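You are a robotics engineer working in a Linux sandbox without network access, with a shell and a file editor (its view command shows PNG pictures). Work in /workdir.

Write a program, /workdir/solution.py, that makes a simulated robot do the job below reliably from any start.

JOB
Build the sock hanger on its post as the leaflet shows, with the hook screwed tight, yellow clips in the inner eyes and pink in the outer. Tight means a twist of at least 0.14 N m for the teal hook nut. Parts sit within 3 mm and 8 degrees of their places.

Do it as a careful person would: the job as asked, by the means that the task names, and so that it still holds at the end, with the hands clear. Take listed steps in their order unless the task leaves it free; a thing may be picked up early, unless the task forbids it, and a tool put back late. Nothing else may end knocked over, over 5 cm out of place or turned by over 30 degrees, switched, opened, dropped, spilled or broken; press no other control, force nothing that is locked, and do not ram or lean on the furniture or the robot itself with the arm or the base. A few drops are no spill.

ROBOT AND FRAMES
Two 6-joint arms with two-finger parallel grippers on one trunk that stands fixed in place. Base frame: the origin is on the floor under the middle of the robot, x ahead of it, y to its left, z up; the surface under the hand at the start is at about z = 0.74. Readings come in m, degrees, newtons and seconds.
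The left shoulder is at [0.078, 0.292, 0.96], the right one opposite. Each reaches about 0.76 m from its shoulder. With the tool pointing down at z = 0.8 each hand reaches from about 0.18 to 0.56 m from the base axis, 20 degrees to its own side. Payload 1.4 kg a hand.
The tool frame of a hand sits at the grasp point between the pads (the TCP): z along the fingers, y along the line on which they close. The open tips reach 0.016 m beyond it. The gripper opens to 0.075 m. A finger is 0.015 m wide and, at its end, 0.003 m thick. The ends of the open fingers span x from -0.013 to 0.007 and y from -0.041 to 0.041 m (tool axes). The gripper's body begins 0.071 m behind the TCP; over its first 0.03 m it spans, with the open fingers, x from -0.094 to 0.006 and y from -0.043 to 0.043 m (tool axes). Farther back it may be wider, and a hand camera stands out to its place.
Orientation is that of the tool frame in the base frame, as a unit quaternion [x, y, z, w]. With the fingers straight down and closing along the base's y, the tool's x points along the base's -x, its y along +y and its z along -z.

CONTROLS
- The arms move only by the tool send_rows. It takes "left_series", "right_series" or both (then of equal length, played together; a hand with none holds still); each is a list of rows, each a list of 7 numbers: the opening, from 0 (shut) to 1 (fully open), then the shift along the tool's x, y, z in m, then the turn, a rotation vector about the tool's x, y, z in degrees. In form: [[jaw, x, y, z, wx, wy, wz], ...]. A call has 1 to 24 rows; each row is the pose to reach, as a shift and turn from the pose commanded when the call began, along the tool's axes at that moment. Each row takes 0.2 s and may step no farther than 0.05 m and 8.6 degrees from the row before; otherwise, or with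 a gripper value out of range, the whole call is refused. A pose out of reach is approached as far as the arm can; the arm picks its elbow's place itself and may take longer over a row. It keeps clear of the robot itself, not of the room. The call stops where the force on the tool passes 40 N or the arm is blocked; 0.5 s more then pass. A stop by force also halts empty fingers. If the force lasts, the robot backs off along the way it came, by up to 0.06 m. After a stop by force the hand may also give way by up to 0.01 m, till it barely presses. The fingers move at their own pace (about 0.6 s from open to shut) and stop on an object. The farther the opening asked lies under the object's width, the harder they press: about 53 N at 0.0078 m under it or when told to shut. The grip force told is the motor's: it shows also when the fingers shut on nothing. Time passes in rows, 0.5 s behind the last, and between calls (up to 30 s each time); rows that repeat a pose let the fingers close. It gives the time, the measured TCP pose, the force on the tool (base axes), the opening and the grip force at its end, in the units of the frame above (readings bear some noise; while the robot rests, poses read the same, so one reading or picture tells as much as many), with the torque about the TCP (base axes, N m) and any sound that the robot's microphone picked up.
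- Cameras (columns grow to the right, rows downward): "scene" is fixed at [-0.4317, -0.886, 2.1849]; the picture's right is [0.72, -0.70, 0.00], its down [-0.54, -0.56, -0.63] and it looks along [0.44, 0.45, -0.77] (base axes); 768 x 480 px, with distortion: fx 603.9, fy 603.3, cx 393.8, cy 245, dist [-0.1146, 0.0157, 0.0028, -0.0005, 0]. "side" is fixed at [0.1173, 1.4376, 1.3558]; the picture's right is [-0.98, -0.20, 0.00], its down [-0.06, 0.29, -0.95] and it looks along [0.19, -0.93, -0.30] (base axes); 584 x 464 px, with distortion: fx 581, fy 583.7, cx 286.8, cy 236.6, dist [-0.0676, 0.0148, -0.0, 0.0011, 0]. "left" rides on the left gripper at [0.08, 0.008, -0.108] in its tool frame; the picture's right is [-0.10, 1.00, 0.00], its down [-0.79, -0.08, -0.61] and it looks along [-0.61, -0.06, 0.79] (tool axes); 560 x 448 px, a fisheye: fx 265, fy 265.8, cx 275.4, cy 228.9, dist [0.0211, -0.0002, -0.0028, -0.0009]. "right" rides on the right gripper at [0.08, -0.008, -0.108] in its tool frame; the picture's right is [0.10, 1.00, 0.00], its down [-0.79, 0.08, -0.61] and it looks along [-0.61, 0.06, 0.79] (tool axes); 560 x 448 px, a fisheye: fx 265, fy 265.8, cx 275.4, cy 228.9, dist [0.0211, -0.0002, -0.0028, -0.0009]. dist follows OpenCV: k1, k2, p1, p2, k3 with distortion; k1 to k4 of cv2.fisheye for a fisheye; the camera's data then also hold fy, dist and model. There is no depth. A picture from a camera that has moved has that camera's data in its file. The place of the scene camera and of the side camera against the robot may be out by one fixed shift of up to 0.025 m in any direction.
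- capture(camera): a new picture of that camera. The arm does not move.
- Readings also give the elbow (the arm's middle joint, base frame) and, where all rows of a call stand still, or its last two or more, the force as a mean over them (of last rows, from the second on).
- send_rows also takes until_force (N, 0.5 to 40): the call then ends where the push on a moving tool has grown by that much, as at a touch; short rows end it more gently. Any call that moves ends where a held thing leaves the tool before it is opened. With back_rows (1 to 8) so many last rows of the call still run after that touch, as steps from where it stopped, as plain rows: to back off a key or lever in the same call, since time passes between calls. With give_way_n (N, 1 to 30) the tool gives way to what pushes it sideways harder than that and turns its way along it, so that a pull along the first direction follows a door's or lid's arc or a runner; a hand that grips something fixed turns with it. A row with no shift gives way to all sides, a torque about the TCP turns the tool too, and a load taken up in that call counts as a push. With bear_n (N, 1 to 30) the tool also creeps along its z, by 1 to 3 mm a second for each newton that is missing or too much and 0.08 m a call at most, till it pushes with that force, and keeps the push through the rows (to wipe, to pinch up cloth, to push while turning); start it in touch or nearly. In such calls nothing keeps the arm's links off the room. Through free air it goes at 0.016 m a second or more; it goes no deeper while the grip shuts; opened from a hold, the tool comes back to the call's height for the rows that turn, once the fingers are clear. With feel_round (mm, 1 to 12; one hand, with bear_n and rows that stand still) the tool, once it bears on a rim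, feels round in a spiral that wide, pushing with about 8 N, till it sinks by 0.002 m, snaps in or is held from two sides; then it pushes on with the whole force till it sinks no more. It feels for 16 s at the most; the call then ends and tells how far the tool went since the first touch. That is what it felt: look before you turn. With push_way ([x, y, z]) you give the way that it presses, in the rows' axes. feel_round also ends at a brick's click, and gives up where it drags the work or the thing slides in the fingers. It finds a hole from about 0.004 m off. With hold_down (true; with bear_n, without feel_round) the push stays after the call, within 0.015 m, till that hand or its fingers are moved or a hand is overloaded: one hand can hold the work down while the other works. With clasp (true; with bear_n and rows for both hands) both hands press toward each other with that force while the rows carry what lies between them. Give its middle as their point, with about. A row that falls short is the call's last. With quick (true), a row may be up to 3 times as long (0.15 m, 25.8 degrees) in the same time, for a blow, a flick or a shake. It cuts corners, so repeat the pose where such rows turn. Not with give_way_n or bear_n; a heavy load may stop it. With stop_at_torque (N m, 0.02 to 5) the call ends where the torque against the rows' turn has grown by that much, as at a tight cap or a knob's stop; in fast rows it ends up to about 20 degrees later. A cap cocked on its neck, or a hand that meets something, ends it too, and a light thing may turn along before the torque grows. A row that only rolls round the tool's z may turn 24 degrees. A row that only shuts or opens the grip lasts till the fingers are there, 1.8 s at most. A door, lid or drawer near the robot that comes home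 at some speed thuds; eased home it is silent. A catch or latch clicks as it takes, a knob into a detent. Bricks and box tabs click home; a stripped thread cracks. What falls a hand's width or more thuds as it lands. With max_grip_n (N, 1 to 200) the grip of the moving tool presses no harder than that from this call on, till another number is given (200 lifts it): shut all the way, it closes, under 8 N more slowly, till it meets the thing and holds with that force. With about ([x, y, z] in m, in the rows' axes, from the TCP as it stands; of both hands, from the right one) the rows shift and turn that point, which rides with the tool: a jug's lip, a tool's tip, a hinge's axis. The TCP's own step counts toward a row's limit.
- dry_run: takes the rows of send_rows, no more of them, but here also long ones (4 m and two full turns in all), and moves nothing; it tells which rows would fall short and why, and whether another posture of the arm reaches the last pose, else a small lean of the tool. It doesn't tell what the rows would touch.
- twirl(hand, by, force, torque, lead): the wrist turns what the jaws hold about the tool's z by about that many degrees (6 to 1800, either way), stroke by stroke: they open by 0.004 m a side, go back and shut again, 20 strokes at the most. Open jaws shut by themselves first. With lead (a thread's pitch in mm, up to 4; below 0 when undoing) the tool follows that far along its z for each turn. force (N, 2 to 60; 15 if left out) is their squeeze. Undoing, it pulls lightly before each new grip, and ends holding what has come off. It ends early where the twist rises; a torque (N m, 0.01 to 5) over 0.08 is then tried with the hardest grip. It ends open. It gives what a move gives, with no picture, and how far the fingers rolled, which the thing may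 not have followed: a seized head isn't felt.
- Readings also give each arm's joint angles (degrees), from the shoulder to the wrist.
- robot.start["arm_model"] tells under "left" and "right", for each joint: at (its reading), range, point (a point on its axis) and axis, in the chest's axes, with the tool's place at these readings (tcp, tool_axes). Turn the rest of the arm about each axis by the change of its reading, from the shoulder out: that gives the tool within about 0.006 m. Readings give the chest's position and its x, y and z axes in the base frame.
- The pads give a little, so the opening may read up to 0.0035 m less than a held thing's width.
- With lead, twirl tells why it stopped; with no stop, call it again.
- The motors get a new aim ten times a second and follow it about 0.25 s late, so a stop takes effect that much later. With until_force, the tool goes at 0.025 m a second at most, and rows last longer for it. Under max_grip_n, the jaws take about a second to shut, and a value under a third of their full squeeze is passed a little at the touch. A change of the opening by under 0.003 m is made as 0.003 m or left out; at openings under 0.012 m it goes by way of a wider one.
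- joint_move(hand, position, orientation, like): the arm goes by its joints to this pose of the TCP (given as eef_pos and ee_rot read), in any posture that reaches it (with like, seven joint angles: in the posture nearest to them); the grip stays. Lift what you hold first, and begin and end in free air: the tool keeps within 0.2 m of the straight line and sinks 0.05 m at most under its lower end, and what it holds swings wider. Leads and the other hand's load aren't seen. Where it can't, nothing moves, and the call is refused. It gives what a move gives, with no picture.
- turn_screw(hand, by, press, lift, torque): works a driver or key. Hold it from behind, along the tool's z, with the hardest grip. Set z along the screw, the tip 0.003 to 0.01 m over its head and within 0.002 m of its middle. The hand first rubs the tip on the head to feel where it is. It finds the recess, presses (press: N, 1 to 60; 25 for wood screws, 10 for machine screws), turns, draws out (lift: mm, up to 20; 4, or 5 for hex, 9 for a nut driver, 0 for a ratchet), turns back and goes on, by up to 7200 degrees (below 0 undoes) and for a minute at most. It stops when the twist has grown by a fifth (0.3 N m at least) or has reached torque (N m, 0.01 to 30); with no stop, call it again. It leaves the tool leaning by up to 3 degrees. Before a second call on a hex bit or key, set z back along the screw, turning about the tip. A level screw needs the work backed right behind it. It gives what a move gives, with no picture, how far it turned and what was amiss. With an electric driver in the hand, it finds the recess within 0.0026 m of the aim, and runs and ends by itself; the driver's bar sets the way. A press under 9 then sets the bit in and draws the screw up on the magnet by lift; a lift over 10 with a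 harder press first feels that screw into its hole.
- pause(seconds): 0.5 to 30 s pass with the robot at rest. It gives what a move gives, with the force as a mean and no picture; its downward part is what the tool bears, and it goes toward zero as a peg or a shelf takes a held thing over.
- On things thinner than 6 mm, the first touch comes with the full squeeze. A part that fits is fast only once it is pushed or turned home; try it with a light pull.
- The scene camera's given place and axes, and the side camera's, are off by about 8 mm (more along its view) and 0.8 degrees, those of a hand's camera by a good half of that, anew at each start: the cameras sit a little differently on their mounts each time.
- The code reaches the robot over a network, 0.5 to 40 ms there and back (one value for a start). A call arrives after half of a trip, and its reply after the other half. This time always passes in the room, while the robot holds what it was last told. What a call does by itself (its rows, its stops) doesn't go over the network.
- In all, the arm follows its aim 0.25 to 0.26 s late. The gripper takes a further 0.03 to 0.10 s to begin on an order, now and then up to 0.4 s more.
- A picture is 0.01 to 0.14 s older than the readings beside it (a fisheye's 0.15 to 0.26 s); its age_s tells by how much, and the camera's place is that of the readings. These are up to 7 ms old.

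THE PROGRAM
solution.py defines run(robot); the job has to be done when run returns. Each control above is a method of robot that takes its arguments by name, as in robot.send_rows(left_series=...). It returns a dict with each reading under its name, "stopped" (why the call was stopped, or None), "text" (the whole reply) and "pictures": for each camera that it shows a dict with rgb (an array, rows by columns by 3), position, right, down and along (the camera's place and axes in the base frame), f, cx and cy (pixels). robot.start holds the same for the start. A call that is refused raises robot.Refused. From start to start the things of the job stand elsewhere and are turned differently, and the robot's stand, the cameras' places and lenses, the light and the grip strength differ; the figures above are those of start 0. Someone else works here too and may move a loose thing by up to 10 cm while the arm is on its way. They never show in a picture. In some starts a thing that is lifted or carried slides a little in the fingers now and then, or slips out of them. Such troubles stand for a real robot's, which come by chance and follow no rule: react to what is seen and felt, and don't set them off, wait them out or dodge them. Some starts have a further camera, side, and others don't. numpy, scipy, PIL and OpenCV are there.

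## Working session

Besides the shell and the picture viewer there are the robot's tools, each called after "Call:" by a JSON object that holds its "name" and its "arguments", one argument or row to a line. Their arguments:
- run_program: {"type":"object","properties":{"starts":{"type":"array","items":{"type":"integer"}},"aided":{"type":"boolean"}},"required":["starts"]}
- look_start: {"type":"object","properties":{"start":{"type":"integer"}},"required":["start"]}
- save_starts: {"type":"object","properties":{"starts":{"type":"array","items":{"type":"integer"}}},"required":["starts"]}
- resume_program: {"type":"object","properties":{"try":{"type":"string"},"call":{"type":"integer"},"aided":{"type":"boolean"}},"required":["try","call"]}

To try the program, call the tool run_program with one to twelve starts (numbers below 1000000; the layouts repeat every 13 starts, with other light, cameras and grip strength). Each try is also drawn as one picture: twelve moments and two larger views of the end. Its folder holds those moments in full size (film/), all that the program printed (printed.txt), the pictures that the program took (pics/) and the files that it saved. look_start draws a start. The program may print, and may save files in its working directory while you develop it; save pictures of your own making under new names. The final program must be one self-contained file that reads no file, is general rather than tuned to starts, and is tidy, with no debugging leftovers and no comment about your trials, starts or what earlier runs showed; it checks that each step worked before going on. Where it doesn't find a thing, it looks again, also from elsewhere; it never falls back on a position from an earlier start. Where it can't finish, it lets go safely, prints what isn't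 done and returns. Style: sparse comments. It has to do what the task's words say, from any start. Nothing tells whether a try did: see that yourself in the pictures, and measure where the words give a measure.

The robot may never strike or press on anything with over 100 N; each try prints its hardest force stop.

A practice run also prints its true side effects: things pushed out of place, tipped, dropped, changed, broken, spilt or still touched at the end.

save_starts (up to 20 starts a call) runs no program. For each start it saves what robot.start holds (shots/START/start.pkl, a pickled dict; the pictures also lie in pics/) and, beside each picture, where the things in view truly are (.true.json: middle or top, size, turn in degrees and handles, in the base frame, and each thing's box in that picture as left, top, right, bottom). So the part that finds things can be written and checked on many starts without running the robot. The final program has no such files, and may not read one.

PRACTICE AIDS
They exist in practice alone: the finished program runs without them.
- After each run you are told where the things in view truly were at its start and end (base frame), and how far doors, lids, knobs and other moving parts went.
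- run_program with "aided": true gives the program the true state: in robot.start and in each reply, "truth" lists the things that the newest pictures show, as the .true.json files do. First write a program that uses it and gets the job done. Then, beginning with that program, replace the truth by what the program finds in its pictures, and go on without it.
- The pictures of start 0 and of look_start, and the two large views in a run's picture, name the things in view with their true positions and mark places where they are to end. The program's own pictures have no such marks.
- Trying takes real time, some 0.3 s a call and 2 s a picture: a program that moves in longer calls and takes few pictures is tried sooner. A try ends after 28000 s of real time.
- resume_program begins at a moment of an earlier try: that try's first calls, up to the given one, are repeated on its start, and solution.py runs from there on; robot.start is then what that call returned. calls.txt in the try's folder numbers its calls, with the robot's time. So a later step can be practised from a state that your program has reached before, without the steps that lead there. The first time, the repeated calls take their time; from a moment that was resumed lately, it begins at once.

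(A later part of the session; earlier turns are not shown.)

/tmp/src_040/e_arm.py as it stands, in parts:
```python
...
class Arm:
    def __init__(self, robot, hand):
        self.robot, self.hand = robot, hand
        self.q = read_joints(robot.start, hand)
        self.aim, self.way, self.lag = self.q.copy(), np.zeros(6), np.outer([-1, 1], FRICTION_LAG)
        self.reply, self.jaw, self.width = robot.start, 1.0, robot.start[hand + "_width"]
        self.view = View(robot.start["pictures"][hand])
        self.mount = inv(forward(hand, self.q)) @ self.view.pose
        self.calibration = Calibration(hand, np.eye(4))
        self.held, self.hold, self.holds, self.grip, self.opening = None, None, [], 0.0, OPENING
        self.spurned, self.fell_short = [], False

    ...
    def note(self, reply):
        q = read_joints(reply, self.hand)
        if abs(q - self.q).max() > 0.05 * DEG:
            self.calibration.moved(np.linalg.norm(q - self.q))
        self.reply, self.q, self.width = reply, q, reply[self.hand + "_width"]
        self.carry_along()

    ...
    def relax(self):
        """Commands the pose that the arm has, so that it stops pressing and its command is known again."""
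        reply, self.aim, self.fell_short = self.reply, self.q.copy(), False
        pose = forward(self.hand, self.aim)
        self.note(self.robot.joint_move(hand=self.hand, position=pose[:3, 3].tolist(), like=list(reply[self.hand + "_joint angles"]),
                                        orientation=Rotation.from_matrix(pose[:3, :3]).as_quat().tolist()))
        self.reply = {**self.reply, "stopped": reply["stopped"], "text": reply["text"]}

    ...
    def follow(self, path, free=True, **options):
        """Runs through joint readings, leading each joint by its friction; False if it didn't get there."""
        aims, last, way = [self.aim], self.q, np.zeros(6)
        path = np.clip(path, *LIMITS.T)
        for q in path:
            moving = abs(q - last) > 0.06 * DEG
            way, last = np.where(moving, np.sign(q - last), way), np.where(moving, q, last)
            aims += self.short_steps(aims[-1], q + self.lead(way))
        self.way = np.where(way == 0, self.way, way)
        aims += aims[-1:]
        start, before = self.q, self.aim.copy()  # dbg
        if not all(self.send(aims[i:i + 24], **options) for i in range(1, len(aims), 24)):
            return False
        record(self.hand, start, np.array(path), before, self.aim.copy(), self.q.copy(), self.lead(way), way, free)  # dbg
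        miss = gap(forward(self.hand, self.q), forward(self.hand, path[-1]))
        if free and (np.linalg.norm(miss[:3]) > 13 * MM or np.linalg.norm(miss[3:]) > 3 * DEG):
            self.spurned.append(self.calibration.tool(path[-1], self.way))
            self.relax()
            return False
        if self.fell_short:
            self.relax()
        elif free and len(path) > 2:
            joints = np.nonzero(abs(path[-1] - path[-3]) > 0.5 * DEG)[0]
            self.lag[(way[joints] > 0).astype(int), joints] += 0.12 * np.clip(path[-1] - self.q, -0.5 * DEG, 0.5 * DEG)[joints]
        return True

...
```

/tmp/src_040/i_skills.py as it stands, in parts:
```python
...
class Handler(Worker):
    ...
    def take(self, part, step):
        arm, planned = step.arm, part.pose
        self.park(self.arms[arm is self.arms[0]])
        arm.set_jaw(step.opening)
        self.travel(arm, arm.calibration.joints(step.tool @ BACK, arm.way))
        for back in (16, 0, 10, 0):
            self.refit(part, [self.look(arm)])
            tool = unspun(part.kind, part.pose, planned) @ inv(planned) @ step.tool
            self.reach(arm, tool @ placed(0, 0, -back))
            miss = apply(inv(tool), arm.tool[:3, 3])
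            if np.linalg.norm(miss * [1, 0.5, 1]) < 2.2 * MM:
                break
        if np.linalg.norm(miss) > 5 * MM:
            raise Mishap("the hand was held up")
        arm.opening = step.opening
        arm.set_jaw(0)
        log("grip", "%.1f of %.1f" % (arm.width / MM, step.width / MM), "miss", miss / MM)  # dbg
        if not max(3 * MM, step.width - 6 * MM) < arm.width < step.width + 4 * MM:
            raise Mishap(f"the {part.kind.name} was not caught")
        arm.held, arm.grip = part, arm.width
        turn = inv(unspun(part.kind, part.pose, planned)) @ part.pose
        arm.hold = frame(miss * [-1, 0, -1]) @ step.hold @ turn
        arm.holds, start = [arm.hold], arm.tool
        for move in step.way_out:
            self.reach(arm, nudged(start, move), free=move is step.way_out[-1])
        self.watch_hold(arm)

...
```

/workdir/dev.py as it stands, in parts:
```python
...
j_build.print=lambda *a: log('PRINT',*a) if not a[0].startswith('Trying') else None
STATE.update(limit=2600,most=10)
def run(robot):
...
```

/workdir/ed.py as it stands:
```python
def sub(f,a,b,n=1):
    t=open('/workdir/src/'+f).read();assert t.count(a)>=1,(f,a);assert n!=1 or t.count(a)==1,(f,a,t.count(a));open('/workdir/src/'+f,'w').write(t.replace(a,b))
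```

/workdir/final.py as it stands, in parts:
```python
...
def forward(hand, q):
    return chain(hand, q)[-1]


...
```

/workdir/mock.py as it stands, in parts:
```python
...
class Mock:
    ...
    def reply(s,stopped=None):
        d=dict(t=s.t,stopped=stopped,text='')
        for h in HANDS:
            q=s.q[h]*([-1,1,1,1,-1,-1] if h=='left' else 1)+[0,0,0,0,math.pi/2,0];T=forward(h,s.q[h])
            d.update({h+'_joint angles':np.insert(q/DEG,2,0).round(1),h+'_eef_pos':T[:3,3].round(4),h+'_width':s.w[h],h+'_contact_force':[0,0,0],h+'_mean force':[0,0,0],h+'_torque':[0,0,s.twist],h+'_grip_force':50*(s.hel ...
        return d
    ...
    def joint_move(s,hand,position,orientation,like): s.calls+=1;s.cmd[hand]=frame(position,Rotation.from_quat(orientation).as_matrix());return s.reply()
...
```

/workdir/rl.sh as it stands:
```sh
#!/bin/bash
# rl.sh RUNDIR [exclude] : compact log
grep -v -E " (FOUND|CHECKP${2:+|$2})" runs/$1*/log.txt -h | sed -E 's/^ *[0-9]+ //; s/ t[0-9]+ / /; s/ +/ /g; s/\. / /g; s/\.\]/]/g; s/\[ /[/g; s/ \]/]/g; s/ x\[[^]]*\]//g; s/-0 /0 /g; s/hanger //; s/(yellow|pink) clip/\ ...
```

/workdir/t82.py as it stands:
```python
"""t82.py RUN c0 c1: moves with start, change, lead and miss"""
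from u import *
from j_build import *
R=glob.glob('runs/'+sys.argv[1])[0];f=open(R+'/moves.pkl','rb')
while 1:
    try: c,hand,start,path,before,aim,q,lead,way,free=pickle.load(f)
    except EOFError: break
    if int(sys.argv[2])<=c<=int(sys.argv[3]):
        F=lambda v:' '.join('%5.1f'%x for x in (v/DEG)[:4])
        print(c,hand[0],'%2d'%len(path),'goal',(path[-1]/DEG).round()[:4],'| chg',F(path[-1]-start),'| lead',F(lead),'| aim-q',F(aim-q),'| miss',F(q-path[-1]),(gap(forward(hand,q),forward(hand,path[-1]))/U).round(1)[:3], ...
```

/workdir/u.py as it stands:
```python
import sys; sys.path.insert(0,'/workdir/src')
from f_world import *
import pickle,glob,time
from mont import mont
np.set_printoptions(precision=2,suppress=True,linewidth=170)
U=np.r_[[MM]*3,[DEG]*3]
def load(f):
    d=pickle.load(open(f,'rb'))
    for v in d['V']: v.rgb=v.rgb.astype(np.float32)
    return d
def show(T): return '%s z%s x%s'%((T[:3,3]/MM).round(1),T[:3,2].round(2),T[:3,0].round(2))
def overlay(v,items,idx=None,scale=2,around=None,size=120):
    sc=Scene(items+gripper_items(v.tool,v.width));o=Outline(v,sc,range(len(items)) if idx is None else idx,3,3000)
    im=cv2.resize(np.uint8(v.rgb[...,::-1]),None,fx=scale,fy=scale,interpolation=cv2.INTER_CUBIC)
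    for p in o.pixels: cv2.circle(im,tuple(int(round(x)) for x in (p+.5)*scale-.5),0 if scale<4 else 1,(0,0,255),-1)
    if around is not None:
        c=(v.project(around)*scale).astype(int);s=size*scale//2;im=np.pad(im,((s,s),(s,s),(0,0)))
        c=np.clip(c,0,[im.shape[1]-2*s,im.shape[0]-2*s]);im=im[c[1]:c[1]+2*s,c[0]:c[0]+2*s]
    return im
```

Call:
{"name": "run_program", "arguments": {
  "starts": [2011,2016,2015,2026],
  "aided": true
}}

```text
start 2011: the program ran to its end; ended at 113 s after 53 calls; force stops 0; side effects: none; picture: runs/040_start2011/film.png
truly, at the start (base frame, m): teal hanger arm middle [0.4, 0.21, 0.764], turned 0.0 degrees; yellow sock clip middle [0.38, -0.365, 0.794], turned -90.0 degrees; pink sock clip middle [0.355, -0.422, 0.757], turned -127.0 degrees; teal hanger arm middle [0.4, 0.153, 0.764], turned 0.0 degrees; yellow sock clip middle [0.38, -0.473, 0.794], turned -90.0 degrees; pink sock clip middle [0.38, -0.527, 0.794], turned -90.0 degrees; teal hanger arm middle [0.4, 0.096, 0.764], turned 0.0 degrees; yellow sock clip middle [0.454, -0.409, 0.757], turned 50.0 degrees; pink sock clip middle [0.49, -0.365, 0.794], turned -90.0 degrees; teal hanger arm middle [0.4, 0.039, 0.764], turned 0.0 degrees; yellow sock clip middle [0.49, -0.527, 0.794], turned -90.0 degrees; pink sock clip middle [0.49, -0.473, 0.794], turned -90.0 degrees; white clamp disc middle [0.54, 0.075, 0.761], turned -90.0 degrees; teal hook nut middle [0.52, 0.222, 0.759], turned 121.0 degrees; hanger hub middle [0.475, -0.16, 0.82], turned -90.0 degrees; brown work board middle [0.455, -0.16, 0.778], turned -90.0 degrees
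truly, at the end (base frame, m): teal hanger arm middle [0.4, 0.21, 0.764], turned 0.0 degrees; yellow sock clip middle [0.38, -0.365, 0.794], turned -90.0 degrees; pink sock clip middle [0.333, -0.433, 0.757], turned -128.0 degrees; teal hanger arm middle [0.4, 0.153, 0.764], turned 0.0 degrees; yellow sock clip middle [0.38, -0.473, 0.794], turned -90.0 degrees; pink sock clip middle [0.38, -0.527, 0.794], turned -90.0 degrees; teal hanger arm middle [0.4, 0.096, 0.764], turned 0.0 degrees; yellow sock clip middle [0.454, -0.409, 0.757], turned 50.0 degrees; pink sock clip middle [0.49, -0.365, 0.794], turned -90.0 degrees; teal hanger arm middle [0.4, 0.039, 0.764], turned 0.0 degrees; yellow sock clip middle [0.49, -0.527, 0.794], turned -90.0 degrees; pink sock clip middle [0.49, -0.473, 0.794], turned -90.0 degrees; white clamp disc middle [0.54, 0.075, 0.761], turned -90.0 degrees; teal hook nut middle [0.52, 0.222, 0.759], turned 121.0 degrees; yellow duster middle [0.47, -0.907, 0.979], its own corners [[0.463, -0.807, 0.892], [0.456, -1.001, 0.898], [0.487, -0.996, 0.898], [0.471, -0.807, 0.905]], 8% lying open

start 2016: the program ran to its end; ended at 1522 s after 919 calls; force stops 0; side effects: none; picture: runs/040_start2016/film.png
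truly, at the start (base frame, m): teal hanger arm middle [0.45, 0.11, 0.764], turned 0.0 degrees; yellow sock clip middle [0.414, -0.428, 0.794], turned 141.0 degrees; pink sock clip middle [0.43, -0.519, 0.794], turned -90.0 degrees; teal hanger arm middle [0.45, 0.053, 0.764], turned 0.0 degrees; yellow sock clip middle [0.43, -0.573, 0.794], turned -90.0 degrees; pink sock clip middle [0.43, -0.627, 0.794], turned -90.0 degrees; teal hanger arm middle [0.45, -0.004, 0.764], turned 0.0 degrees; yellow sock clip middle [0.54, -0.519, 0.794], turned -90.0 degrees; pink sock clip middle [0.54, -0.465, 0.794], turned -90.0 degrees; teal hanger arm middle [0.45, -0.061, 0.764], turned 0.0 degrees; yellow sock clip middle [0.566, -0.63, 0.757], turned -117.0 degrees; pink sock clip middle [0.54, -0.573, 0.794], turned -90.0 degrees; white clamp disc middle [0.59, -0.025, 0.761], turned -90.0 degrees; teal hook nut middle [0.388, 0.184, 0.753], turned -152.0 degrees; hanger hub middle [0.525, -0.26, 0.82], turned -90.0 degrees; brown work board middle [0.505, -0.26, 0.778], turned -90.0 degrees
truly, at the end (base frame, m): teal hanger arm middle [0.45, -0.319, 0.822], turned -138.0 degrees; yellow sock clip middle [0.46, -0.209, 0.804], turned -104.0 degrees; pink sock clip middle [0.419, -0.165, 0.804], turned 172.0 degrees; teal hanger arm middle [0.569, -0.211, 0.822], turned 43.0 degrees; yellow sock clip middle [0.454, -0.315, 0.804], turned 137.0 degrees; pink sock clip middle [0.41, -0.356, 0.804], turned -59.0 degrees; teal hanger arm middle [0.564, -0.324, 0.822], turned -47.0 degrees; yellow sock clip middle [0.561, -0.321, 0.804], turned -109.0 degrees; pink sock clip middle [0.602, -0.364, 0.804], turned -118.0 degrees; teal hanger arm middle [0.456, -0.206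, 0.822], turned 133.0 degrees; yellow sock clip middle [0.566, -0.215, 0.804], turned 160.0 degrees; pink sock clip middle [0.609, -0.174, 0.804], turned -82.0 degrees; white clamp disc middle [0.509, -0.266, 0.831], turned -111.0 degrees; teal hook nut middle [0.51, -0.265, 0.875], turned 149.0 degrees; hanger hub middle [0.51, -0.265, 0.82], turned -93.0 degrees; brown work board middle [0.49, -0.265, 0.778], turned -92.0 degrees
truly, parts that move: teal gift box left lid wing turns from 90 (shut) to 0 (open) degrees: 0 at the start, 0 to 0 on the way, 0 at the end; teal gift box lid turns from 90 (shut) to 0 (open) degrees: -0 at the start, -0 to -0 on the way, -0 at the end; teal gift box lid flap turns from 90 (shut) to 0 (open) degrees: 0 at the start, 0 to 0 on the way, 0 at the end

start 2015: the program ran to its end; ended at 973 s after 649 calls; force stops 0; side effects: none; picture: runs/040_start2015/film.png
truly, at the start (base frame, m): teal hanger arm middle [0.35, 0.21, 0.764], turned 0.0 degrees; yellow sock clip middle [0.33, -0.365, 0.794], turned -90.0 degrees; pink sock clip middle [0.33, -0.419, 0.794], turned -90.0 degrees; teal hanger arm middle [0.35, 0.153, 0.764], turned 0.0 degrees; yellow sock clip middle [0.33, -0.473, 0.794], turned -90.0 degrees; pink sock clip middle [0.33, -0.527, 0.794], turned -90.0 degrees; teal hanger arm middle [0.35, 0.096, 0.764], turned 0.0 degrees; yellow sock clip middle [0.44, -0.419, 0.794], turned -90.0 degrees; pink sock clip middle [0.44, -0.365, 0.794], turned -90.0 degrees; teal hanger arm middle [0.35, 0.039, 0.764], turned 0.0 degrees; yellow sock clip middle [0.44, -0.527, 0.794], turned -90.0 degrees; pink sock clip middle [0.44, -0.473, 0.794], turned -90.0 degrees; white clamp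 disc middle [0.49, 0.075, 0.761], turned -90.0 degrees; teal hook nut middle [0.466, 0.224, 0.759], turned 94.0 degrees; hanger hub middle [0.425, -0.16, 0.82], turned -90.0 degrees; brown work board middle [0.405, -0.16, 0.778], turned -90.0 degrees
truly, at the end (base frame, m): teal hanger arm middle [0.367, -0.215, 0.822], turned -135.0 degrees; yellow sock clip middle [0.371, -0.212, 0.804], turned 47.0 degrees; pink sock clip middle [0.329, -0.254, 0.804], turned -48.0 degrees; teal hanger arm middle [0.369, -0.102, 0.822], turned 134.0 degrees; yellow sock clip middle [0.478, -0.108, 0.804], turned -47.0 degrees; pink sock clip middle [0.331, -0.063, 0.804], turned -78.0 degrees; teal hanger arm middle [0.481, -0.104, 0.822], turned 45.0 degrees; yellow sock clip middle [0.373, -0.106, 0.804], turned 0.0 degrees; pink sock clip middle [0.518, -0.256, 0.804], turned -73.0 degrees; teal hanger arm middle [0.48, -0.217, 0.822], turned -46.0 degrees; yellow sock clip middle [0.476, -0.213, 0.804], turned -71.0 degrees; pink sock clip middle [0.521, -0.065, 0.804], turned -137.0 degrees; white clamp disc middle [0.425, -0.16, 0.831], turned -165.0 degrees; teal hook nut middle [0.424, -0.16, 0.875], turned 147.0 degrees; yellow duster middle [0.42, -0.907, 0.979], its own corners [[0.413, -0.807, 0.892], [0.406, -1.001, 0.898], [0.437, -0.996, 0.898], [0.421, -0.807, 0.905]], 8% lying open; hanger hub middle [0.425, -0.16, 0.82], turned -91.0 degrees

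start 2026: the program ran to its end; ended at 1353 s after 874 calls; force stops 0; side effects: none; picture: runs/040_start2026/film.png
truly, at the start (base frame, m): teal hanger arm middle [0.4, 0.21, 0.764], turned 0.0 degrees; yellow sock clip middle [0.38, -0.365, 0.794], turned -90.0 degrees; pink sock clip middle [0.409, -0.419, 0.757], turned -107.0 degrees; teal hanger arm middle [0.4, 0.153, 0.764], turned 0.0 degrees; yellow sock clip middle [0.38, -0.473, 0.794], turned -90.0 degrees; pink sock clip middle [0.38, -0.527, 0.794], turned -90.0 degrees; teal hanger arm middle [0.4, 0.096, 0.764], turned 0.0 degrees; yellow sock clip middle [0.49, -0.419, 0.794], turned -90.0 degrees; pink sock clip middle [0.49, -0.365, 0.794], turned -90.0 degrees; teal hanger arm middle [0.4, 0.039, 0.764], turned 0.0 degrees; yellow sock clip middle [0.49, -0.527, 0.794], turned -90.0 degrees; pink sock clip middle [0.49, -0.473, 0.794], turned -90.0 degrees; white clamp disc middle [0.54, 0.075, 0.761], turned -90.0 degrees; teal hook nut middle [0.621, 0.209, 0.752], turned -13.0 degrees; hanger hub middle [0.475, -0.16, 0.82], turned -90.0 degrees; brown work board middle [0.455, -0.16, 0.778], turned -90.0 degrees
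truly, at the end (base frame, m): teal hanger arm middle [0.417, -0.215, 0.822], turned -136.0 degrees; yellow sock clip middle [0.423, -0.106, 0.804], turned 138.0 degrees; pink sock clip middle [0.378, -0.253, 0.804], turned -63.0 degrees; teal hanger arm middle [0.531, -0.216, 0.822], turned -45.0 degrees; yellow sock clip middle [0.421, -0.212, 0.804], turned -114.0 degrees; pink sock clip middle [0.381, -0.063, 0.804], turned -57.0 degrees; teal hanger arm middle [0.419, -0.103, 0.822], turned 134.0 degrees; yellow sock clip middle [0.528, -0.213, 0.804], turned -65.0 degrees; pink sock clip middle [0.571, -0.065, 0.804], turned -93.0 degrees; teal hanger arm middle [0.531, -0.104, 0.822], turned 45.0 degrees; yellow sock clip middle [0.528, -0.107, 0.804], turned 25.0 degrees; pink sock clip middle [0.57, -0.255, 0.804], turned -135.0 degrees; white clamp disc middle [0.475, -0.16, 0.831], turned -88.0 degrees; teal hook nut middle [0.475, -0.16, 0.875], turned 155.0 degrees; yellow duster middle [0.47, -0.907, 0.979], its own corners [[0.463, -0.806, 0.892], [0.457, -1.0, 0.898], [0.488, -0.996, 0.898], [0.472, -0.807, 0.905]], 8% lying open
```

```bash
cd /workdir; for r in 2011 2016 2015 2026; do echo == $r; grep -E "MISHAP|STOPPED|STUCK|PRINT|FINAL|SKEW|centre|fit_turn|ENOUGH|Error|BOARD" runs/040_start$r/log.txt | sed -E 's/^ *[0-9]+ //; s/ +/ /g' | cut -c1-140; done; ./rl.sh 040_start2011 "look" | awk '{c=substr($1,2)+0} c>=37' | cut -c1-160
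```

```text
== 2011
c45 t97 PRINT Stopped: it found no way there; nothing moved.
c52 t112 PRINT Not done: 4 hanger arm(s) not in place; 1 clamp disc(s) not in place; 1 hook nut(s) not in place; 4 yellow clip(s) not in pla
== 2016
c63 t121 STUCK 1 ['[ 20.5 -360. 759.4] z[-0.89 0.44 0.11] x[ 0.11 -0.01 0.99]']
c71 t153 STUCK 2 ['[ 20.5 -360.2 759.6] z[-0.89 0.45 0.09] x[0.27 0.36 0.89]']
c78 t186 BOARD MOVED [-27. 3. 0.] -3.0
c94 t213 BOARD MOVED [-13. 1. 0.] -5.0
c108 t250 MISHAP the yellow clip is not where it was
c126 t289 MISHAP the hand was held up
c202 t419 BOARD MOVED [15. -6. 0.] -3.0
c217 t441 BOARD MOVED [ 7. -2. 0.] -2.0
c330 t595 BOARD MOVED [ 0. 0. -3.] -2.0
c332 t596 BOARD MOVED [0. 0. 3.] -2.0
c370 t664 MISHAP the hook nut is not where it was
c546 t992 STOPPED stopped in row 10 (right hand): the torque grew by the amount asked; the commanded pose is now the measured one
c620 t1111 BOARD MOVED [ 1. -1. -2.] -2.0
c621 t1113 BOARD MOVED [0. 0. 2.] -2.0
c881 t1452 SKEW -0.45 nut 148 hub -3 arms -3.0 -3.5 -3.1 -2.5
c904 t1495 BOARD MOVED [2. 0. 0.] -2.0
c918 t1517 FINAL -0.60 nut 149 hub -3 arms -3.0 -2.5 -2.5 -2.5
c919 t1522 PRINT The sock hanger is built.
== 2015
c46 t92 MISHAP the hand was held up
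c572 t869 BOARD MOVED [ 0. -1. -4.] 0.0
c574 t871 BOARD MOVED [0. 1. 4.] 0.0
c643 t957 SKEW -0.44 nut 147 hub -1 arms -1.5 -1.0 0.0 -1.0
c648 t967 FINAL -0.57 nut 147 hub -1 arms -1.5 -1.0 0.0 -1.0
c649 t973 PRINT The sock hanger is built.
== 2026
c116 t191 MISHAP the hand was held up
c231 t353 STOPPED stopped in row 4 (right hand): the held thing left the tool; the commanded pose is now the measured one
c232 t353 MISHAP the hand was stopped: stopped in row 4 (right hand): the held thing left the tool; the commanded pose is now the measured o
c327 t519 MISHAP the hook nut is not where it was
c346 t555 MISHAP the hand was stopped: None
c370 t595 STOPPED stopped in row 4 (left hand): the held thing left the tool; the commanded pose is now the measured one
c371 t596 MISHAP the hand was stopped: stopped in row 4 (left hand): the held thing left the tool; the commanded pose is now the measured on
c648 t1044 MISHAP the yellow clip is askew in the fingers
c844 t1306 SKEW -0.83 nut 155 hub -1 arms -1.5 -1.0 -0.0 -1.5
c854 t1321 fit_turn 0.77 412 [ 0.4 -0.4 -0. -0. -0.2 0.5]
c854 t1321 centre -0.35 0.00 nut 155 hub -1 arms -1.5 -0.5 -0.0 -1.5 [6. 4. 1.]
c856 t1322 fit_turn 0.77 413 [ 0.3 -0.4 0.1 -0.1 -0.1 -0. ]
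c856 t1322 centre -0.37 -0.35 nut 155 hub -1 arms -1.5 -0.5 -0.0 -1.5 [ 9. 0. -4.]
c858 t1324 fit_turn 0.78 414 [ 0.3 -0.3 0.1 -0. -0.1 0.1]
c858 t1324 centre -0.31 -0.72 nut 155 hub 0 arms -1.5 -0.5 -0.0 -1.5 [11. -1. -9.]
c860 t1326 fit_turn 0.78 411 [ 0.4 -0.2 0.1 0. -0.1 0.3]
c860 t1326 centre -0.05 -1.03 nut 155 hub 0 arms -1.5 0.0 -0.0 -0.5 [11. 5. -6.]
c872 t1346 FINAL -0.40 nut 155 hub 0 arms -1.5 0.0 -0.0 -0.5
c874 t1353 PRINT The sock hanger is built.
c40 cf pink 1.00 34 abs 0.00 [-1.2 0.5 0 5.2 -3.5 -1]
c42 cf pink 0.96 27 abs 0.00 [-0.3 0.4 0 3.9 -3.6 -0.8]
c44 grip 20.1 of 21.2 miss [1.2 0.8 -0.1]
c45 PRINT Stopped: it found no way there; nothing moved.
c52 PRINT Not done: 4 arm(s) not in place; 1 clamp disc(s) not in place; 1 hook nut(s) not in place; 4 yellow(s) not in place; 4 p
```

```bash
cd /workdir; cat > /tmp/e2.py <<'EOF'
from ed import sub
sub('e_arm.py','''        reply, self.aim, self.fell_short = self.reply, self.q.copy(), False
        pose = forward(self.hand, self.aim)
        self.note(self.robot.joint_move(hand=self.hand, position=pose[:3, 3].tolist(), like=list(reply[self.hand + "_joint angles"]),
                                        orientation=Rotation.from_matrix(pose[:3, :3]).as_quat().tolist()))
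''','''        reply, self.aim, self.astray = self.reply, self.q.copy(), True
        pose = forward(self.hand, self.aim)
        with contextlib.suppress(self.robot.Refused):
            self.note(self.robot.joint_move(hand=self.hand, position=pose[:3, 3].tolist(), like=list(reply[self.hand + "_joint angles"]),
                                            orientation=Rotation.from_matrix(pose[:3, :3]).as_quat().tolist()))
            self.astray = False
''')
s=open('src/e_arm.py').read().replace('fell_short','astray');open('src/e_arm.py','w').write(s)
EOF
PYTHONPATH=/workdir python3 /tmp/e2.py; echo == 2026; ./rl.sh 040_start2026 "look" | awk '{c=substr($1,2)+0} c>=300&&c<=400' | cut -c1-150 | head -60
```

```text
== 2026
c300 cf clamp disc 0.70 63 abs 0.00 [-0.2 -0.4 0.7 -0.2 0.5 -17.2]
c300 cf clamp disc 0.42 30 abs 0.00 [-1.7 -0.6 -1.3 0.7 0.6 4.7]
c300 TRUTH [1 0 831] yaw -86 tilt 1 m-t [-0.4 -0.5 0.4]
c300 seat [0.6 -0.5 0.4 0.6 1 -0] [-0.5 -0.4 2.1]
c303 cf clamp disc 0.73 70 abs 0.00 [0.4 -0.2 0.6 -0.4 0.2 -3]
c303 TRUTH [1 0 831] yaw -86 tilt 0 m-t [-0.6 -0.2 0.6]
c308 cf clamp disc 0.89 153 abs 0.00 [0.5 0 -0.6 0.2 -0.3 8.4]
c308 TRUTH [1 0 831] yaw -86 tilt 0 m-t [-0.2 -0.2 -0]
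c308 odd at [150 398 763] tilt 23 head -106 2.6 room 0.5 [np.float64(4.0)]
c308 odd at [150 398 763] tilt 23 head -106 2.6 room 0.5 [np.float64(4.0), np.float64(3.9)]
c308 odd at [150 398 763] tilt 23 head -106 2.6 room 0.5 [np.float64(4.0), np.float64(3.9), np.float64(4.0)]
c308 odd at [150 398 763] tilt 23 head -106 2.6 room 0.5 [np.float64(4.0), np.float64(3.9), np.float64(4.0), np.float64(3.9)]
c308 STEP hook nut [156.5 407.4 754.6] z[-0.25 -0.97 -0.06] left at [150 398 763] tilt 23 head -106 c3.9 None
c312 cf hook nut 0.99 104 abs 0.00 [-1.3 -0.3 0.2 0 -0.4 0.7]
c314 cf hook nut 0.98 100 abs 0.00 [-0.3 0.1 -0.1 0.3 -0.5 0.2]
c316 grip 26.9 of 27.6 miss [0.8 1.5 0.7]
c320 cf hook nut 0.99 68 abs 0.00 [0.4 -0.6 -0.4 0.5 1.3 -0.9]
c320 TRUTH [134 368 827] yaw -13 tilt 94 m-t [0.3 0.9 0.4]
c327 cf hook nut 0.47 46 abs 0.17 [3.6 0.1 2.8 0.9 1.4 0.3]
c327 MISHAP the hook nut is not where it was
c334 cf hook nut 0.50 124 abs 0.05 [3.6 1.2 1.4 0 2.1 -1.3]
c334 STEP hook nut [4.5 302.4 765.2] z[0.29 0.96 0.01] left at [9 314 772] tilt 20 head 73 c7.4 [0 0 841.4] z[0 0 1]
c337 cf hook nut 0.55 63 abs 0.07 [0.6 -0.2 0.4 0.4 3.3 1.6]
c339 cf hook nut 0.64 59 abs 0.00 [0 -0.8 0.4 0.7 2.3 -0.5]
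c341 grip 26.9 of 27.6 miss [-0.9 1.4 0.7]
c343 cf hook nut 0.80 53 abs 0.03 [-0.3 -2.1 1.1 -5.3 1.5 1.9]
c343 cf hook nut 0.83 55 abs 0.04 [0.3 -2.4 4.7 -1.5 0.3 0.8]
c343 cf hook nut 0.85 51 abs 0.03 [-0.2 -2.1 1.6 -5.8 2.3 1.8]
c343 SLID [2.1 -0.1 -0.2 0.3 6.7 -0.4] [np.float64(9.8), np.float64(7.2), np.float64(8.3)]
c343 TRUTH [17 339 780] yaw 168 tilt 98 m-t [0.8 -0.8 1.6]
c346 MISHAP the hand was stopped: None
c353 cf hook nut 0.49 56 abs 0.16 [1.3 2.2 4 -3.1 0.9 5.5]
c359 cf hook nut 0.78 168 abs 0.02 [1.8 5 1.9 -11.7 2.7 1.9]
c359 STEP hook nut [10.3 237 764.4] z[-0.02 1 -0.05] left at [11 253 771] tilt 34 head 91 c7.8 [0 0 841.4] z[0 0 1]
c363 cf hook nut 0.54 62 abs 0.00 [-0.5 -0.4 0 -1.1 1.5 -0.2]
c365 cf hook nut 0.66 67 abs 0.00 [0.2 0.8 -0.2 -0.8 2.9 -0.1]
c367 grip 27.2 of 27.6 miss [-0.4 0.4 -0.3]
c369 cf hook nut 0.82 56 abs 0.00 [0.2 -1.3 -0.4 -5.3 0.9 3.5]
c369 cf hook nut 0.77 55 abs 0.00 [1.1 -1.3 1.8 -2.7 0.6 2.4]
c369 cf hook nut 0.78 52 abs 0.00 [0.1 -1.3 -1.1 -6 3.6 3.2]
c369 SLID [0 -0.5 2.2 0.4 7.3 -1.6] [np.float64(10.7), np.float64(7.9), np.float64(10.3)]
c369 TRUTH [3 276 786] yaw -175 tilt 98 m-t [0.3 -0.6 -1.9]
c370 STOPPED stopped in row 4 (left hand): the held thing left the tool; the commanded pose is now the measured one
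c371 MISHAP the hand was stopped: stopped in row 4 (left hand): the held thing left the tool; the commanded pose is now the measur
c380 cf hook nut 0.12 28 abs 0.58 [0.2 -4.8 2.3 2.1 -1.1 0.2]
c386 STEP hook nut [4 218.9 765.7] z[-0.07 0.98 -0.16] left at [5 234 772] tilt 32 head 92 c8.8 [0 0 841.4] z[0 0 1]
c389 cf hook nut 1.00 120 abs 0.00 [0 0.4 0.3 -1 0 0.2]
c391 cf hook nut 0.92 96 abs 0.00 [-0.1 -0.1 0.3 -0.1 0.1 -0.1]
c393 cf hook nut 0.93 80 abs 0.00 [0 -0.2 0.7 -0.8 -0.2 0.1]
c395 cf hook nut 0.97 87 abs 0.00 [0.1 0.5 0 0 0.3 0.1]
c397 grip 26.5 of 27.6 miss [2 -1.8 -2.1]
c399 cf hook nut 0.85 47 abs 0.00 [-0.4 0.7 0 -0.7 0.3 -0]
c399 cf hook nut 0.85 46 abs 0.00 [0.4 0.8 3.4 3.4 0.5 -1.2]
c399 TRUTH [3 258 787] yaw -175 tilt 100 m-t [0.6 -0.3 -0.8]
```

```bash
cd /workdir; echo == 2015; ./rl.sh 040_start2015 "look|TRUTH" | awk '{c=substr($1,2)+0} c>=566&&c<=580' | cut -c1-130;  echo == 2016; ./rl.sh 040_start2016 "look|TRUTH" | awk '{c=substr($1,2)+0} c>=326&&c<=336||c>=360&&c<=378||c>=616&&c<=624' | cut -c1-130
```

```text
== 2015
c567 cf pink 0.96 47 abs 0.00 [0.3 -0.9 0 -1.4 1.4 16]
c569 cf pink 0.96 53 abs 0.00 [-0.2 -0.5 0.6 0 0 18.8]
c571 cf pink 0.89 49 abs 0.00 [-0.2 -0.6 0.5 0.1 -0.2 21.1]
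c571 cf arm 0.90 80 abs 0.00 [0 -0.1 -0.3 -0.2 0.4 -0]
c571 line 60 [-0.5 0 1.4] [0 -0.2] 
c572 BOARD MOVED [0 -1 -4] 0.0
c573 cf pink 0.89 47 abs 0.00 [-0.2 -0.6 0.6 -0.4 -0.1 20.5]
c573 cf arm 0.70 68 abs 0.02 [0.2 1 -0.8 0.1 0.4 1.1]
c573 line 46 [-0.3 -3.8 5.7] [-0.3 -0.7] PRESSING
c574 BOARD MOVED [0 1 4] 0.0
c576 cf pink 0.92 48 abs 0.00 [-0.2 -0.3 0.9 -0.3 0.1 15.1]
c578 cf pink 0.82 40 abs 0.00 [-0.1 -0.4 0.8 0.6 0.3 13.3]
c578 cf pink 0.83 45 abs 0.00 [0 -0.1 5.8 2.7 -0.8 22]
c578 cf arm 0.89 75 abs 0.02 [-0.4 -0.6 -0.2 0 0.3 -0.7]
c578 line 60 [1.2 2.4 -1.8] [0.8 0.1] 
== 2016
c326 cf arm 0.97 109 abs 0.00 [-0.3 -0.4 0.7 0.5 -0.4 -0.1]
c326 line 9 [0.5 2.2 -0.3] [0.3 -0.1] 
c329 cf arm 0.94 106 abs 0.00 [-0.3 -0.5 0.6 0.3 -0.5 -0.1]
c329 line 9 [0 0.3 -0.7] [-0.2 -0.2] 
c330 BOARD MOVED [0 0 -3] -2.0
c331 cf arm 0.94 114 abs 0.00 [-0.4 -0.4 0.2 0.3 -0.3 -0.1]
c331 seat [0.5 0.2 -2.2 0.1 0.3 -0] [-4.8 -0.1 3.1]
c332 BOARD MOVED [0 0 3] -2.0
c334 cf arm 0.99 141 abs 0.00 [0 0 0.3 0.9 -0.1 0]
c360 cf clamp disc 0.84 80 abs 0.00 [-0.4 -0.3 0.7 0.1 1.2 -1.5]
c365 cf clamp disc 0.91 155 abs 0.00 [0.8 0.3 -0.5 -0.3 -0.9 0.1]
c365 STEP hook nut [-118.5 411 762.9] z[-0.47 0.85 -0.25] left at [-122 418 768] tilt 5 head -62 c15.0 [-74.4 293.6 765.5] z[0 0.9
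c370 cf hook nut 0.05 6 abs 0.50 [0.1 0.5 -0.2 0 0 -0]
c370 MISHAP the hook nut is not where it was
c376 cf hook nut 0.39 94 abs 0.28 [-2.2 8.8 7.5 3.4 0 6]
c617 cf yellow 0.94 32 abs 0.00 [0 -0.4 0.5 0.1 -0.3 -4]
c617 cf arm 0.99 91 abs 0.00 [-0.1 -0.1 -0.3 0.5 0.2 -0]
c617 line 10 [-0.2 -0.1 0.3] [-0.2 0.1] 
c619 cf yellow 0.94 46 abs 0.00 [0 0 -0.1 0 -0.3 -1.3]
c619 seat [0.1 0.2 0.4 -0.4 0.2 0.1] [-0.9 0.5 1.9]
c620 BOARD MOVED [1 -1 -2] -2.0
c621 BOARD MOVED [0 0 2] -2.0
c622 cf yellow 0.98 45 abs 0.00 [0.3 -1.4 1.6 -0.4 0.7 1]
c622 STEP yellow [-94.3 -204.3 817] z[-0.01 0.01 1] right at [-94 -206 838] tilt 1 head -65 c6.7 [-51 55 827.2] z[0.01 -0.01 1]
```

```bash
cd /workdir; python3 t82.py 040_start2026 341 352 | cut -c1-200; awk '/^--- 34[4-6] /{p=1} /^--- 347 /{p=0} p' runs/040_start2026/replies.txt | grep -E "^---|left_(eef|contact|width|joint)|hand|stop" | cut -c1-200; ./rl.sh 040_start2015 "look|TRUTH" | awk '{c=substr($1,2)+0} c>=35&&c<=48' | cut -c1-150;  python3 t82.py 040_start2015 38 48 | cut -c1-200; ./rl.sh 040_start2026 "look|TRUTH" | awk '{c=substr($1,2)+0} c>=104&&c<=118' | cut -c1-150;  python3 t82.py 040_start2026 108 117 | cut -c1-200
```

```text
342 l  4 goal [-7. 74. 35. 87.] | chg  -0.0  -2.2  -2.2   0.8 | lead  -0.0  -0.8  -1.1   1.1 | aim-q  -0.2   0.6  -5.0   3.0 | miss   0.2  -1.4   3.9  -1.9 [-5.   2.2 -3.9] 
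345 l 34 goal [-58.  51.  56.  12.] | chg -51.3 -22.2  16.9 -72.8 | lead  -0.3  -0.8   0.2  -0.2 | aim-q  -0.2  -0.2  -3.2   1.8 | miss  -0.1  -0.6   3.4  -2.0 [ -3.3   1.3 -13.2] 
348 l 32 goal [-18.  53.  68.  61.] | chg  40.0   2.9   8.8  51.0 | lead   0.2   1.0   0.2   1.1 | aim-q   0.3   0.6  -0.2   0.8 | miss  -0.1   0.3   0.3   0.3 [-3.8  0.9 -4.2] 
350 l  8 goal [-18.  57.  71.  55.] | chg   0.4   3.3   2.4  -6.5 | lead   0.2   1.0   0.2  -0.2 | aim-q   0.4   0.7   0.5  -0.6 | miss  -0.3   0.2  -0.3   0.4 [-1.8 -1.4 -0.9] T
352 l  4 goal [-17.  54.  70.  60.] | chg   0.5  -3.1  -1.3   4.5 | lead   0.2  -0.8  -1.1   1.0 | aim-q   0.2  -1.0  -0.8   0.6 | miss  -0.0   0.2  -0.3   0.5 [-0.5  0.  -0.3] 
--- 344 send_rows {} 
left_eef_pos: [0.545, -0.0612, 0.8717]
left_contact_force: [2.6, -0.8, -0.7]
left_width: 0.0269
left_joint angles: [43.3, 56.8, 0.0, 54.1, 31.7, 123.3, 35.0]
--- 345 send_rows {} 
left_eef_pos: [0.4919, -0.1495, 0.9761]
left_contact_force: [1.7, -2.6, 0.2]
left_width: 0.0269
left_joint angles: [57.9, 50.1, 0.0, 59.6, 10.3, 144.3, 18.0]
--- 346 joint_move {'hand': 'left', 'position': [0.4918928634018674, -0.1494891076208215, 0.9760988681318626], 'like': [57.9, 50.1, 0.0, 59.6, 10.3, 144.3, 18.0], 'orientation': [0.04841548458189456, 
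left_eef_pos: [0.492, -0.1496, 0.9756]
left_contact_force: [-0.7, 0.5, 0.2]
left_width: 0.0269
left_joint angles: [57.9, 50.2, 0.0, 59.4, 10.4, 144.3, 18.0]
c39 cf arm 0.98 108 abs 0.00 [0.3 -0.1 -0.7 0.4 -0.2 -0]
c41 cf arm 1.00 97 abs 0.00 [0.6 -0.1 -0.6 0.3 -0.1 0.1]
c43 cf arm 0.99 80 abs 0.00 [0.4 -0.3 -0.2 0.2 -0.1 -0]
c45 cf arm 1.00 87 abs 0.00 [0.2 0.3 -0.4 0.5 -0.1 0.1]
c46 MISHAP the hand was held up
38 r 29 goal [64. 58. 55. 53.] | chg 114.1  53.6 -33.0 -24.5 | lead   0.2   0.6  -0.5  -0.6 | aim-q  -0.3   0.2   1.6  -1.3 | miss   0.5   0.5  -2.1   0.7 [-1.3  8.   6.2] 
40 r  4 goal [64. 60. 56. 51.] | chg  -0.7   1.9   2.5  -3.1 | lead  -0.2   0.6   0.5  -0.6 | aim-q  -0.2   1.0   0.2  -0.6 | miss   0.0  -0.4   0.3   0.0 [-0.7 -0.4  2. ] 
42 r  3 goal [63. 62. 55. 49.] | chg  -0.5   2.4  -0.6  -2.0 | lead  -0.2   0.6  -0.5  -0.6 | aim-q  -0.4   1.0   0.0  -0.6 | miss   0.2  -0.4  -0.5  -0.0 [-0.2  4.6  6.1] 
44 r  3 goal [64. 61. 56. 50.] | chg   0.4  -1.1   1.1   1.3 | lead   0.2  -0.7   0.4   0.6 | aim-q   0.2  -1.0   0.1   1.1 | miss  -0.1   0.3   0.3  -0.5 [ 0.7 -1.3 -4.4] 
46 r  3 goal [63. 62. 56. 49.] | chg  -0.5   1.1  -0.8  -1.0 | lead  -0.2   0.7  -0.5  -0.6 | aim-q  -0.2   0.5   1.0  -0.8 | miss   0.1   0.2  -1.4   0.2 [2.1 5.8 5.1] 
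47 r  4 goal [65. 59. 54. 53.] | chg   1.3  -3.8   0.3   3.6 | lead   0.2  -0.7   0.4   0.6 | aim-q   0.2  -0.9   0.0   0.9 | miss  -0.1   0.2   0.4  -0.2 [ 0.2 -1.9 -3.6] 
c105 cf pink 0.85 22 abs 0.00 [-0.8 -0.5 0.9 1.4 0 20.5]
c105 STEP arm [-134.9 256.2 759.2] z[0 0 1] right at [-108 256 771] tilt 20 head 0 c6.1 [14.2 14.2 817] z[0 0 1]
c109 cf arm 0.98 105 abs 0.00 [0.2 1.1 0 0.5 -0.4 0]
c111 cf arm 0.99 95 abs 0.00 [0.1 0.1 -0.2 0.2 0 -0]
c113 cf arm 1.00 87 abs 0.00 [-0.3 -0.3 0.4 -0.1 0.3 0]
c115 cf arm 1.00 84 abs 0.00 [0.1 -0.3 -0.2 0.1 -0.1 0]
c116 MISHAP the hand was held up
108 r 23 goal [54. 55. 64. 51.] | chg 103.1  49.1 -51.4  -6.6 | lead   0.3   0.7  -0.8  -0.6 | aim-q   0.3   1.5  -2.2   0.6 | miss   0.1  -0.8   1.4  -1.1 [-1.   0.5  1. ] 
110 r  3 goal [54. 57. 64. 49.] | chg   0.1   2.5  -1.3  -1.2 | lead   0.3   0.7  -0.9  -0.6 | aim-q   0.3   1.0  -1.2  -0.3 | miss  -0.0  -0.3   0.3  -0.3 [ 0.6 -0.1  1.1] 
112 r  3 goal [53. 59. 64. 47.] | chg  -0.7   2.2  -0.5  -1.8 | lead  -0.2   0.8  -0.9  -0.5 | aim-q  -0.1   1.0  -0.8  -0.6 | miss  -0.0  -0.3  -0.1   0.1 [0.2 1.5 2.9] 
114 r  3 goal [54. 57. 64. 48.] | chg   0.6  -1.1   0.4   1.3 | lead   0.3  -0.8   0.5   0.6 | aim-q   0.4  -1.2   0.0   1.3 | miss  -0.1   0.4   0.5  -0.7 [ 0.5 -2.  -5.2] 
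116 r  3 goal [53. 59. 64. 47.] | chg  -0.4   0.9  -0.8  -0.7 | lead  -0.2   0.8  -0.9  -0.5 | aim-q  -0.3   0.9  -0.0  -0.2 | miss   0.1  -0.1  -0.9  -0.4 [3.1 6.7 5.3] 
117 r  4 goal [55. 54. 64. 50.] | chg   1.2  -4.2   1.2   3.3 | lead   0.3  -0.8   0.5   0.6 | aim-q   0.4  -1.1   0.6   0.3 | miss  -0.1   0.2  -0.1   0.4 [-0.3 -2.2 -1.7] 
```

```bash
cd /workdir; cat > /tmp/e3.py <<'EOF'
from ed import sub
sub('e_arm.py','''> 13 * MM or np.linalg.norm(miss[3:]) > 3 * DEG):''','''> 16 * MM or np.linalg.norm(miss[3:]) > 3.5 * DEG):''')
sub('i_skills.py','''        for back in (16, 0, 10, 0):
''','''        for back in (16, 0, 10, 0, 0):
''')
EOF
PYTHONPATH=/workdir python3 /tmp/e3.py; sed 's/limit=2600/limit=230/' dev.py > solution.py; cat solution.py | grep limit
```

```text
STATE.update(limit=230,most=10)
```

Call:
{"name": "run_program", "arguments": {
  "starts": [2011],
  "aided": true
}}

```text
start 2011: the program ran to its end; ended at 231 s after 103 calls; force stops 0; side effects: hanger pink clip is still touched; picture: runs/041_start2011/film.png
truly, at the start (base frame, m): teal hanger arm middle [0.4, 0.21, 0.764], turned 0.0 degrees; yellow sock clip middle [0.38, -0.365, 0.794], turned -90.0 degrees; pink sock clip middle [0.355, -0.422, 0.757], turned -127.0 degrees; teal hanger arm middle [0.4, 0.153, 0.764], turned 0.0 degrees; yellow sock clip middle [0.38, -0.473, 0.794], turned -90.0 degrees; pink sock clip middle [0.38, -0.527, 0.794], turned -90.0 degrees; teal hanger arm middle [0.4, 0.096, 0.764], turned 0.0 degrees; yellow sock clip middle [0.454, -0.409, 0.757], turned 50.0 degrees; pink sock clip middle [0.49, -0.365, 0.794], turned -90.0 degrees; teal hanger arm middle [0.4, 0.039, 0.764], turned 0.0 degrees; yellow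 sock clip middle [0.49, -0.527, 0.794], turned -90.0 degrees; pink sock clip middle [0.49, -0.473, 0.794], turned -90.0 degrees; white clamp disc middle [0.54, 0.075, 0.761], turned -90.0 degrees; teal hook nut middle [0.52, 0.222, 0.759], turned 121.0 degrees; hanger hub middle [0.475, -0.16, 0.82], turned -90.0 degrees; brown work board middle [0.455, -0.16, 0.778], turned -90.0 degrees
truly, at the end (base frame, m): teal hanger arm middle [0.4, 0.21, 0.764], turned 0.0 degrees; yellow sock clip middle [0.38, -0.365, 0.794], turned -90.0 degrees; pink sock clip middle [0.379, -0.42, 0.866], turned 134.0 degrees; teal hanger arm middle [0.4, 0.153, 0.764], turned 0.0 degrees; yellow sock clip middle [0.38, -0.473, 0.794], turned -90.0 degrees; pink sock clip middle [0.38, -0.527, 0.794], turned -90.0 degrees; teal hanger arm middle [0.4, 0.096, 0.764], turned 0.0 degrees; yellow sock clip middle [0.454, -0.409, 0.757], turned 50.0 degrees; pink sock clip middle [0.49, -0.365, 0.794], turned -90.0 degrees; teal hanger arm middle [0.4, 0.039, 0.764], turned 0.0 degrees; yellow sock clip middle [0.49, -0.527, 0.794], turned -90.0 degrees; pink sock clip middle [0.49, -0.473, 0.794], turned -90.0 degrees; white clamp disc middle [0.54, 0.075, 0.761], turned -90.0 degrees; teal hook nut middle [0.52, 0.222, 0.759], turned 121.0 degrees; hanger hub middle [0.475, -0.16, 0.82], turned -90.0 degrees; brown work board middle [0.455, -0.16, 0.778], turned -90.0 degrees
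```

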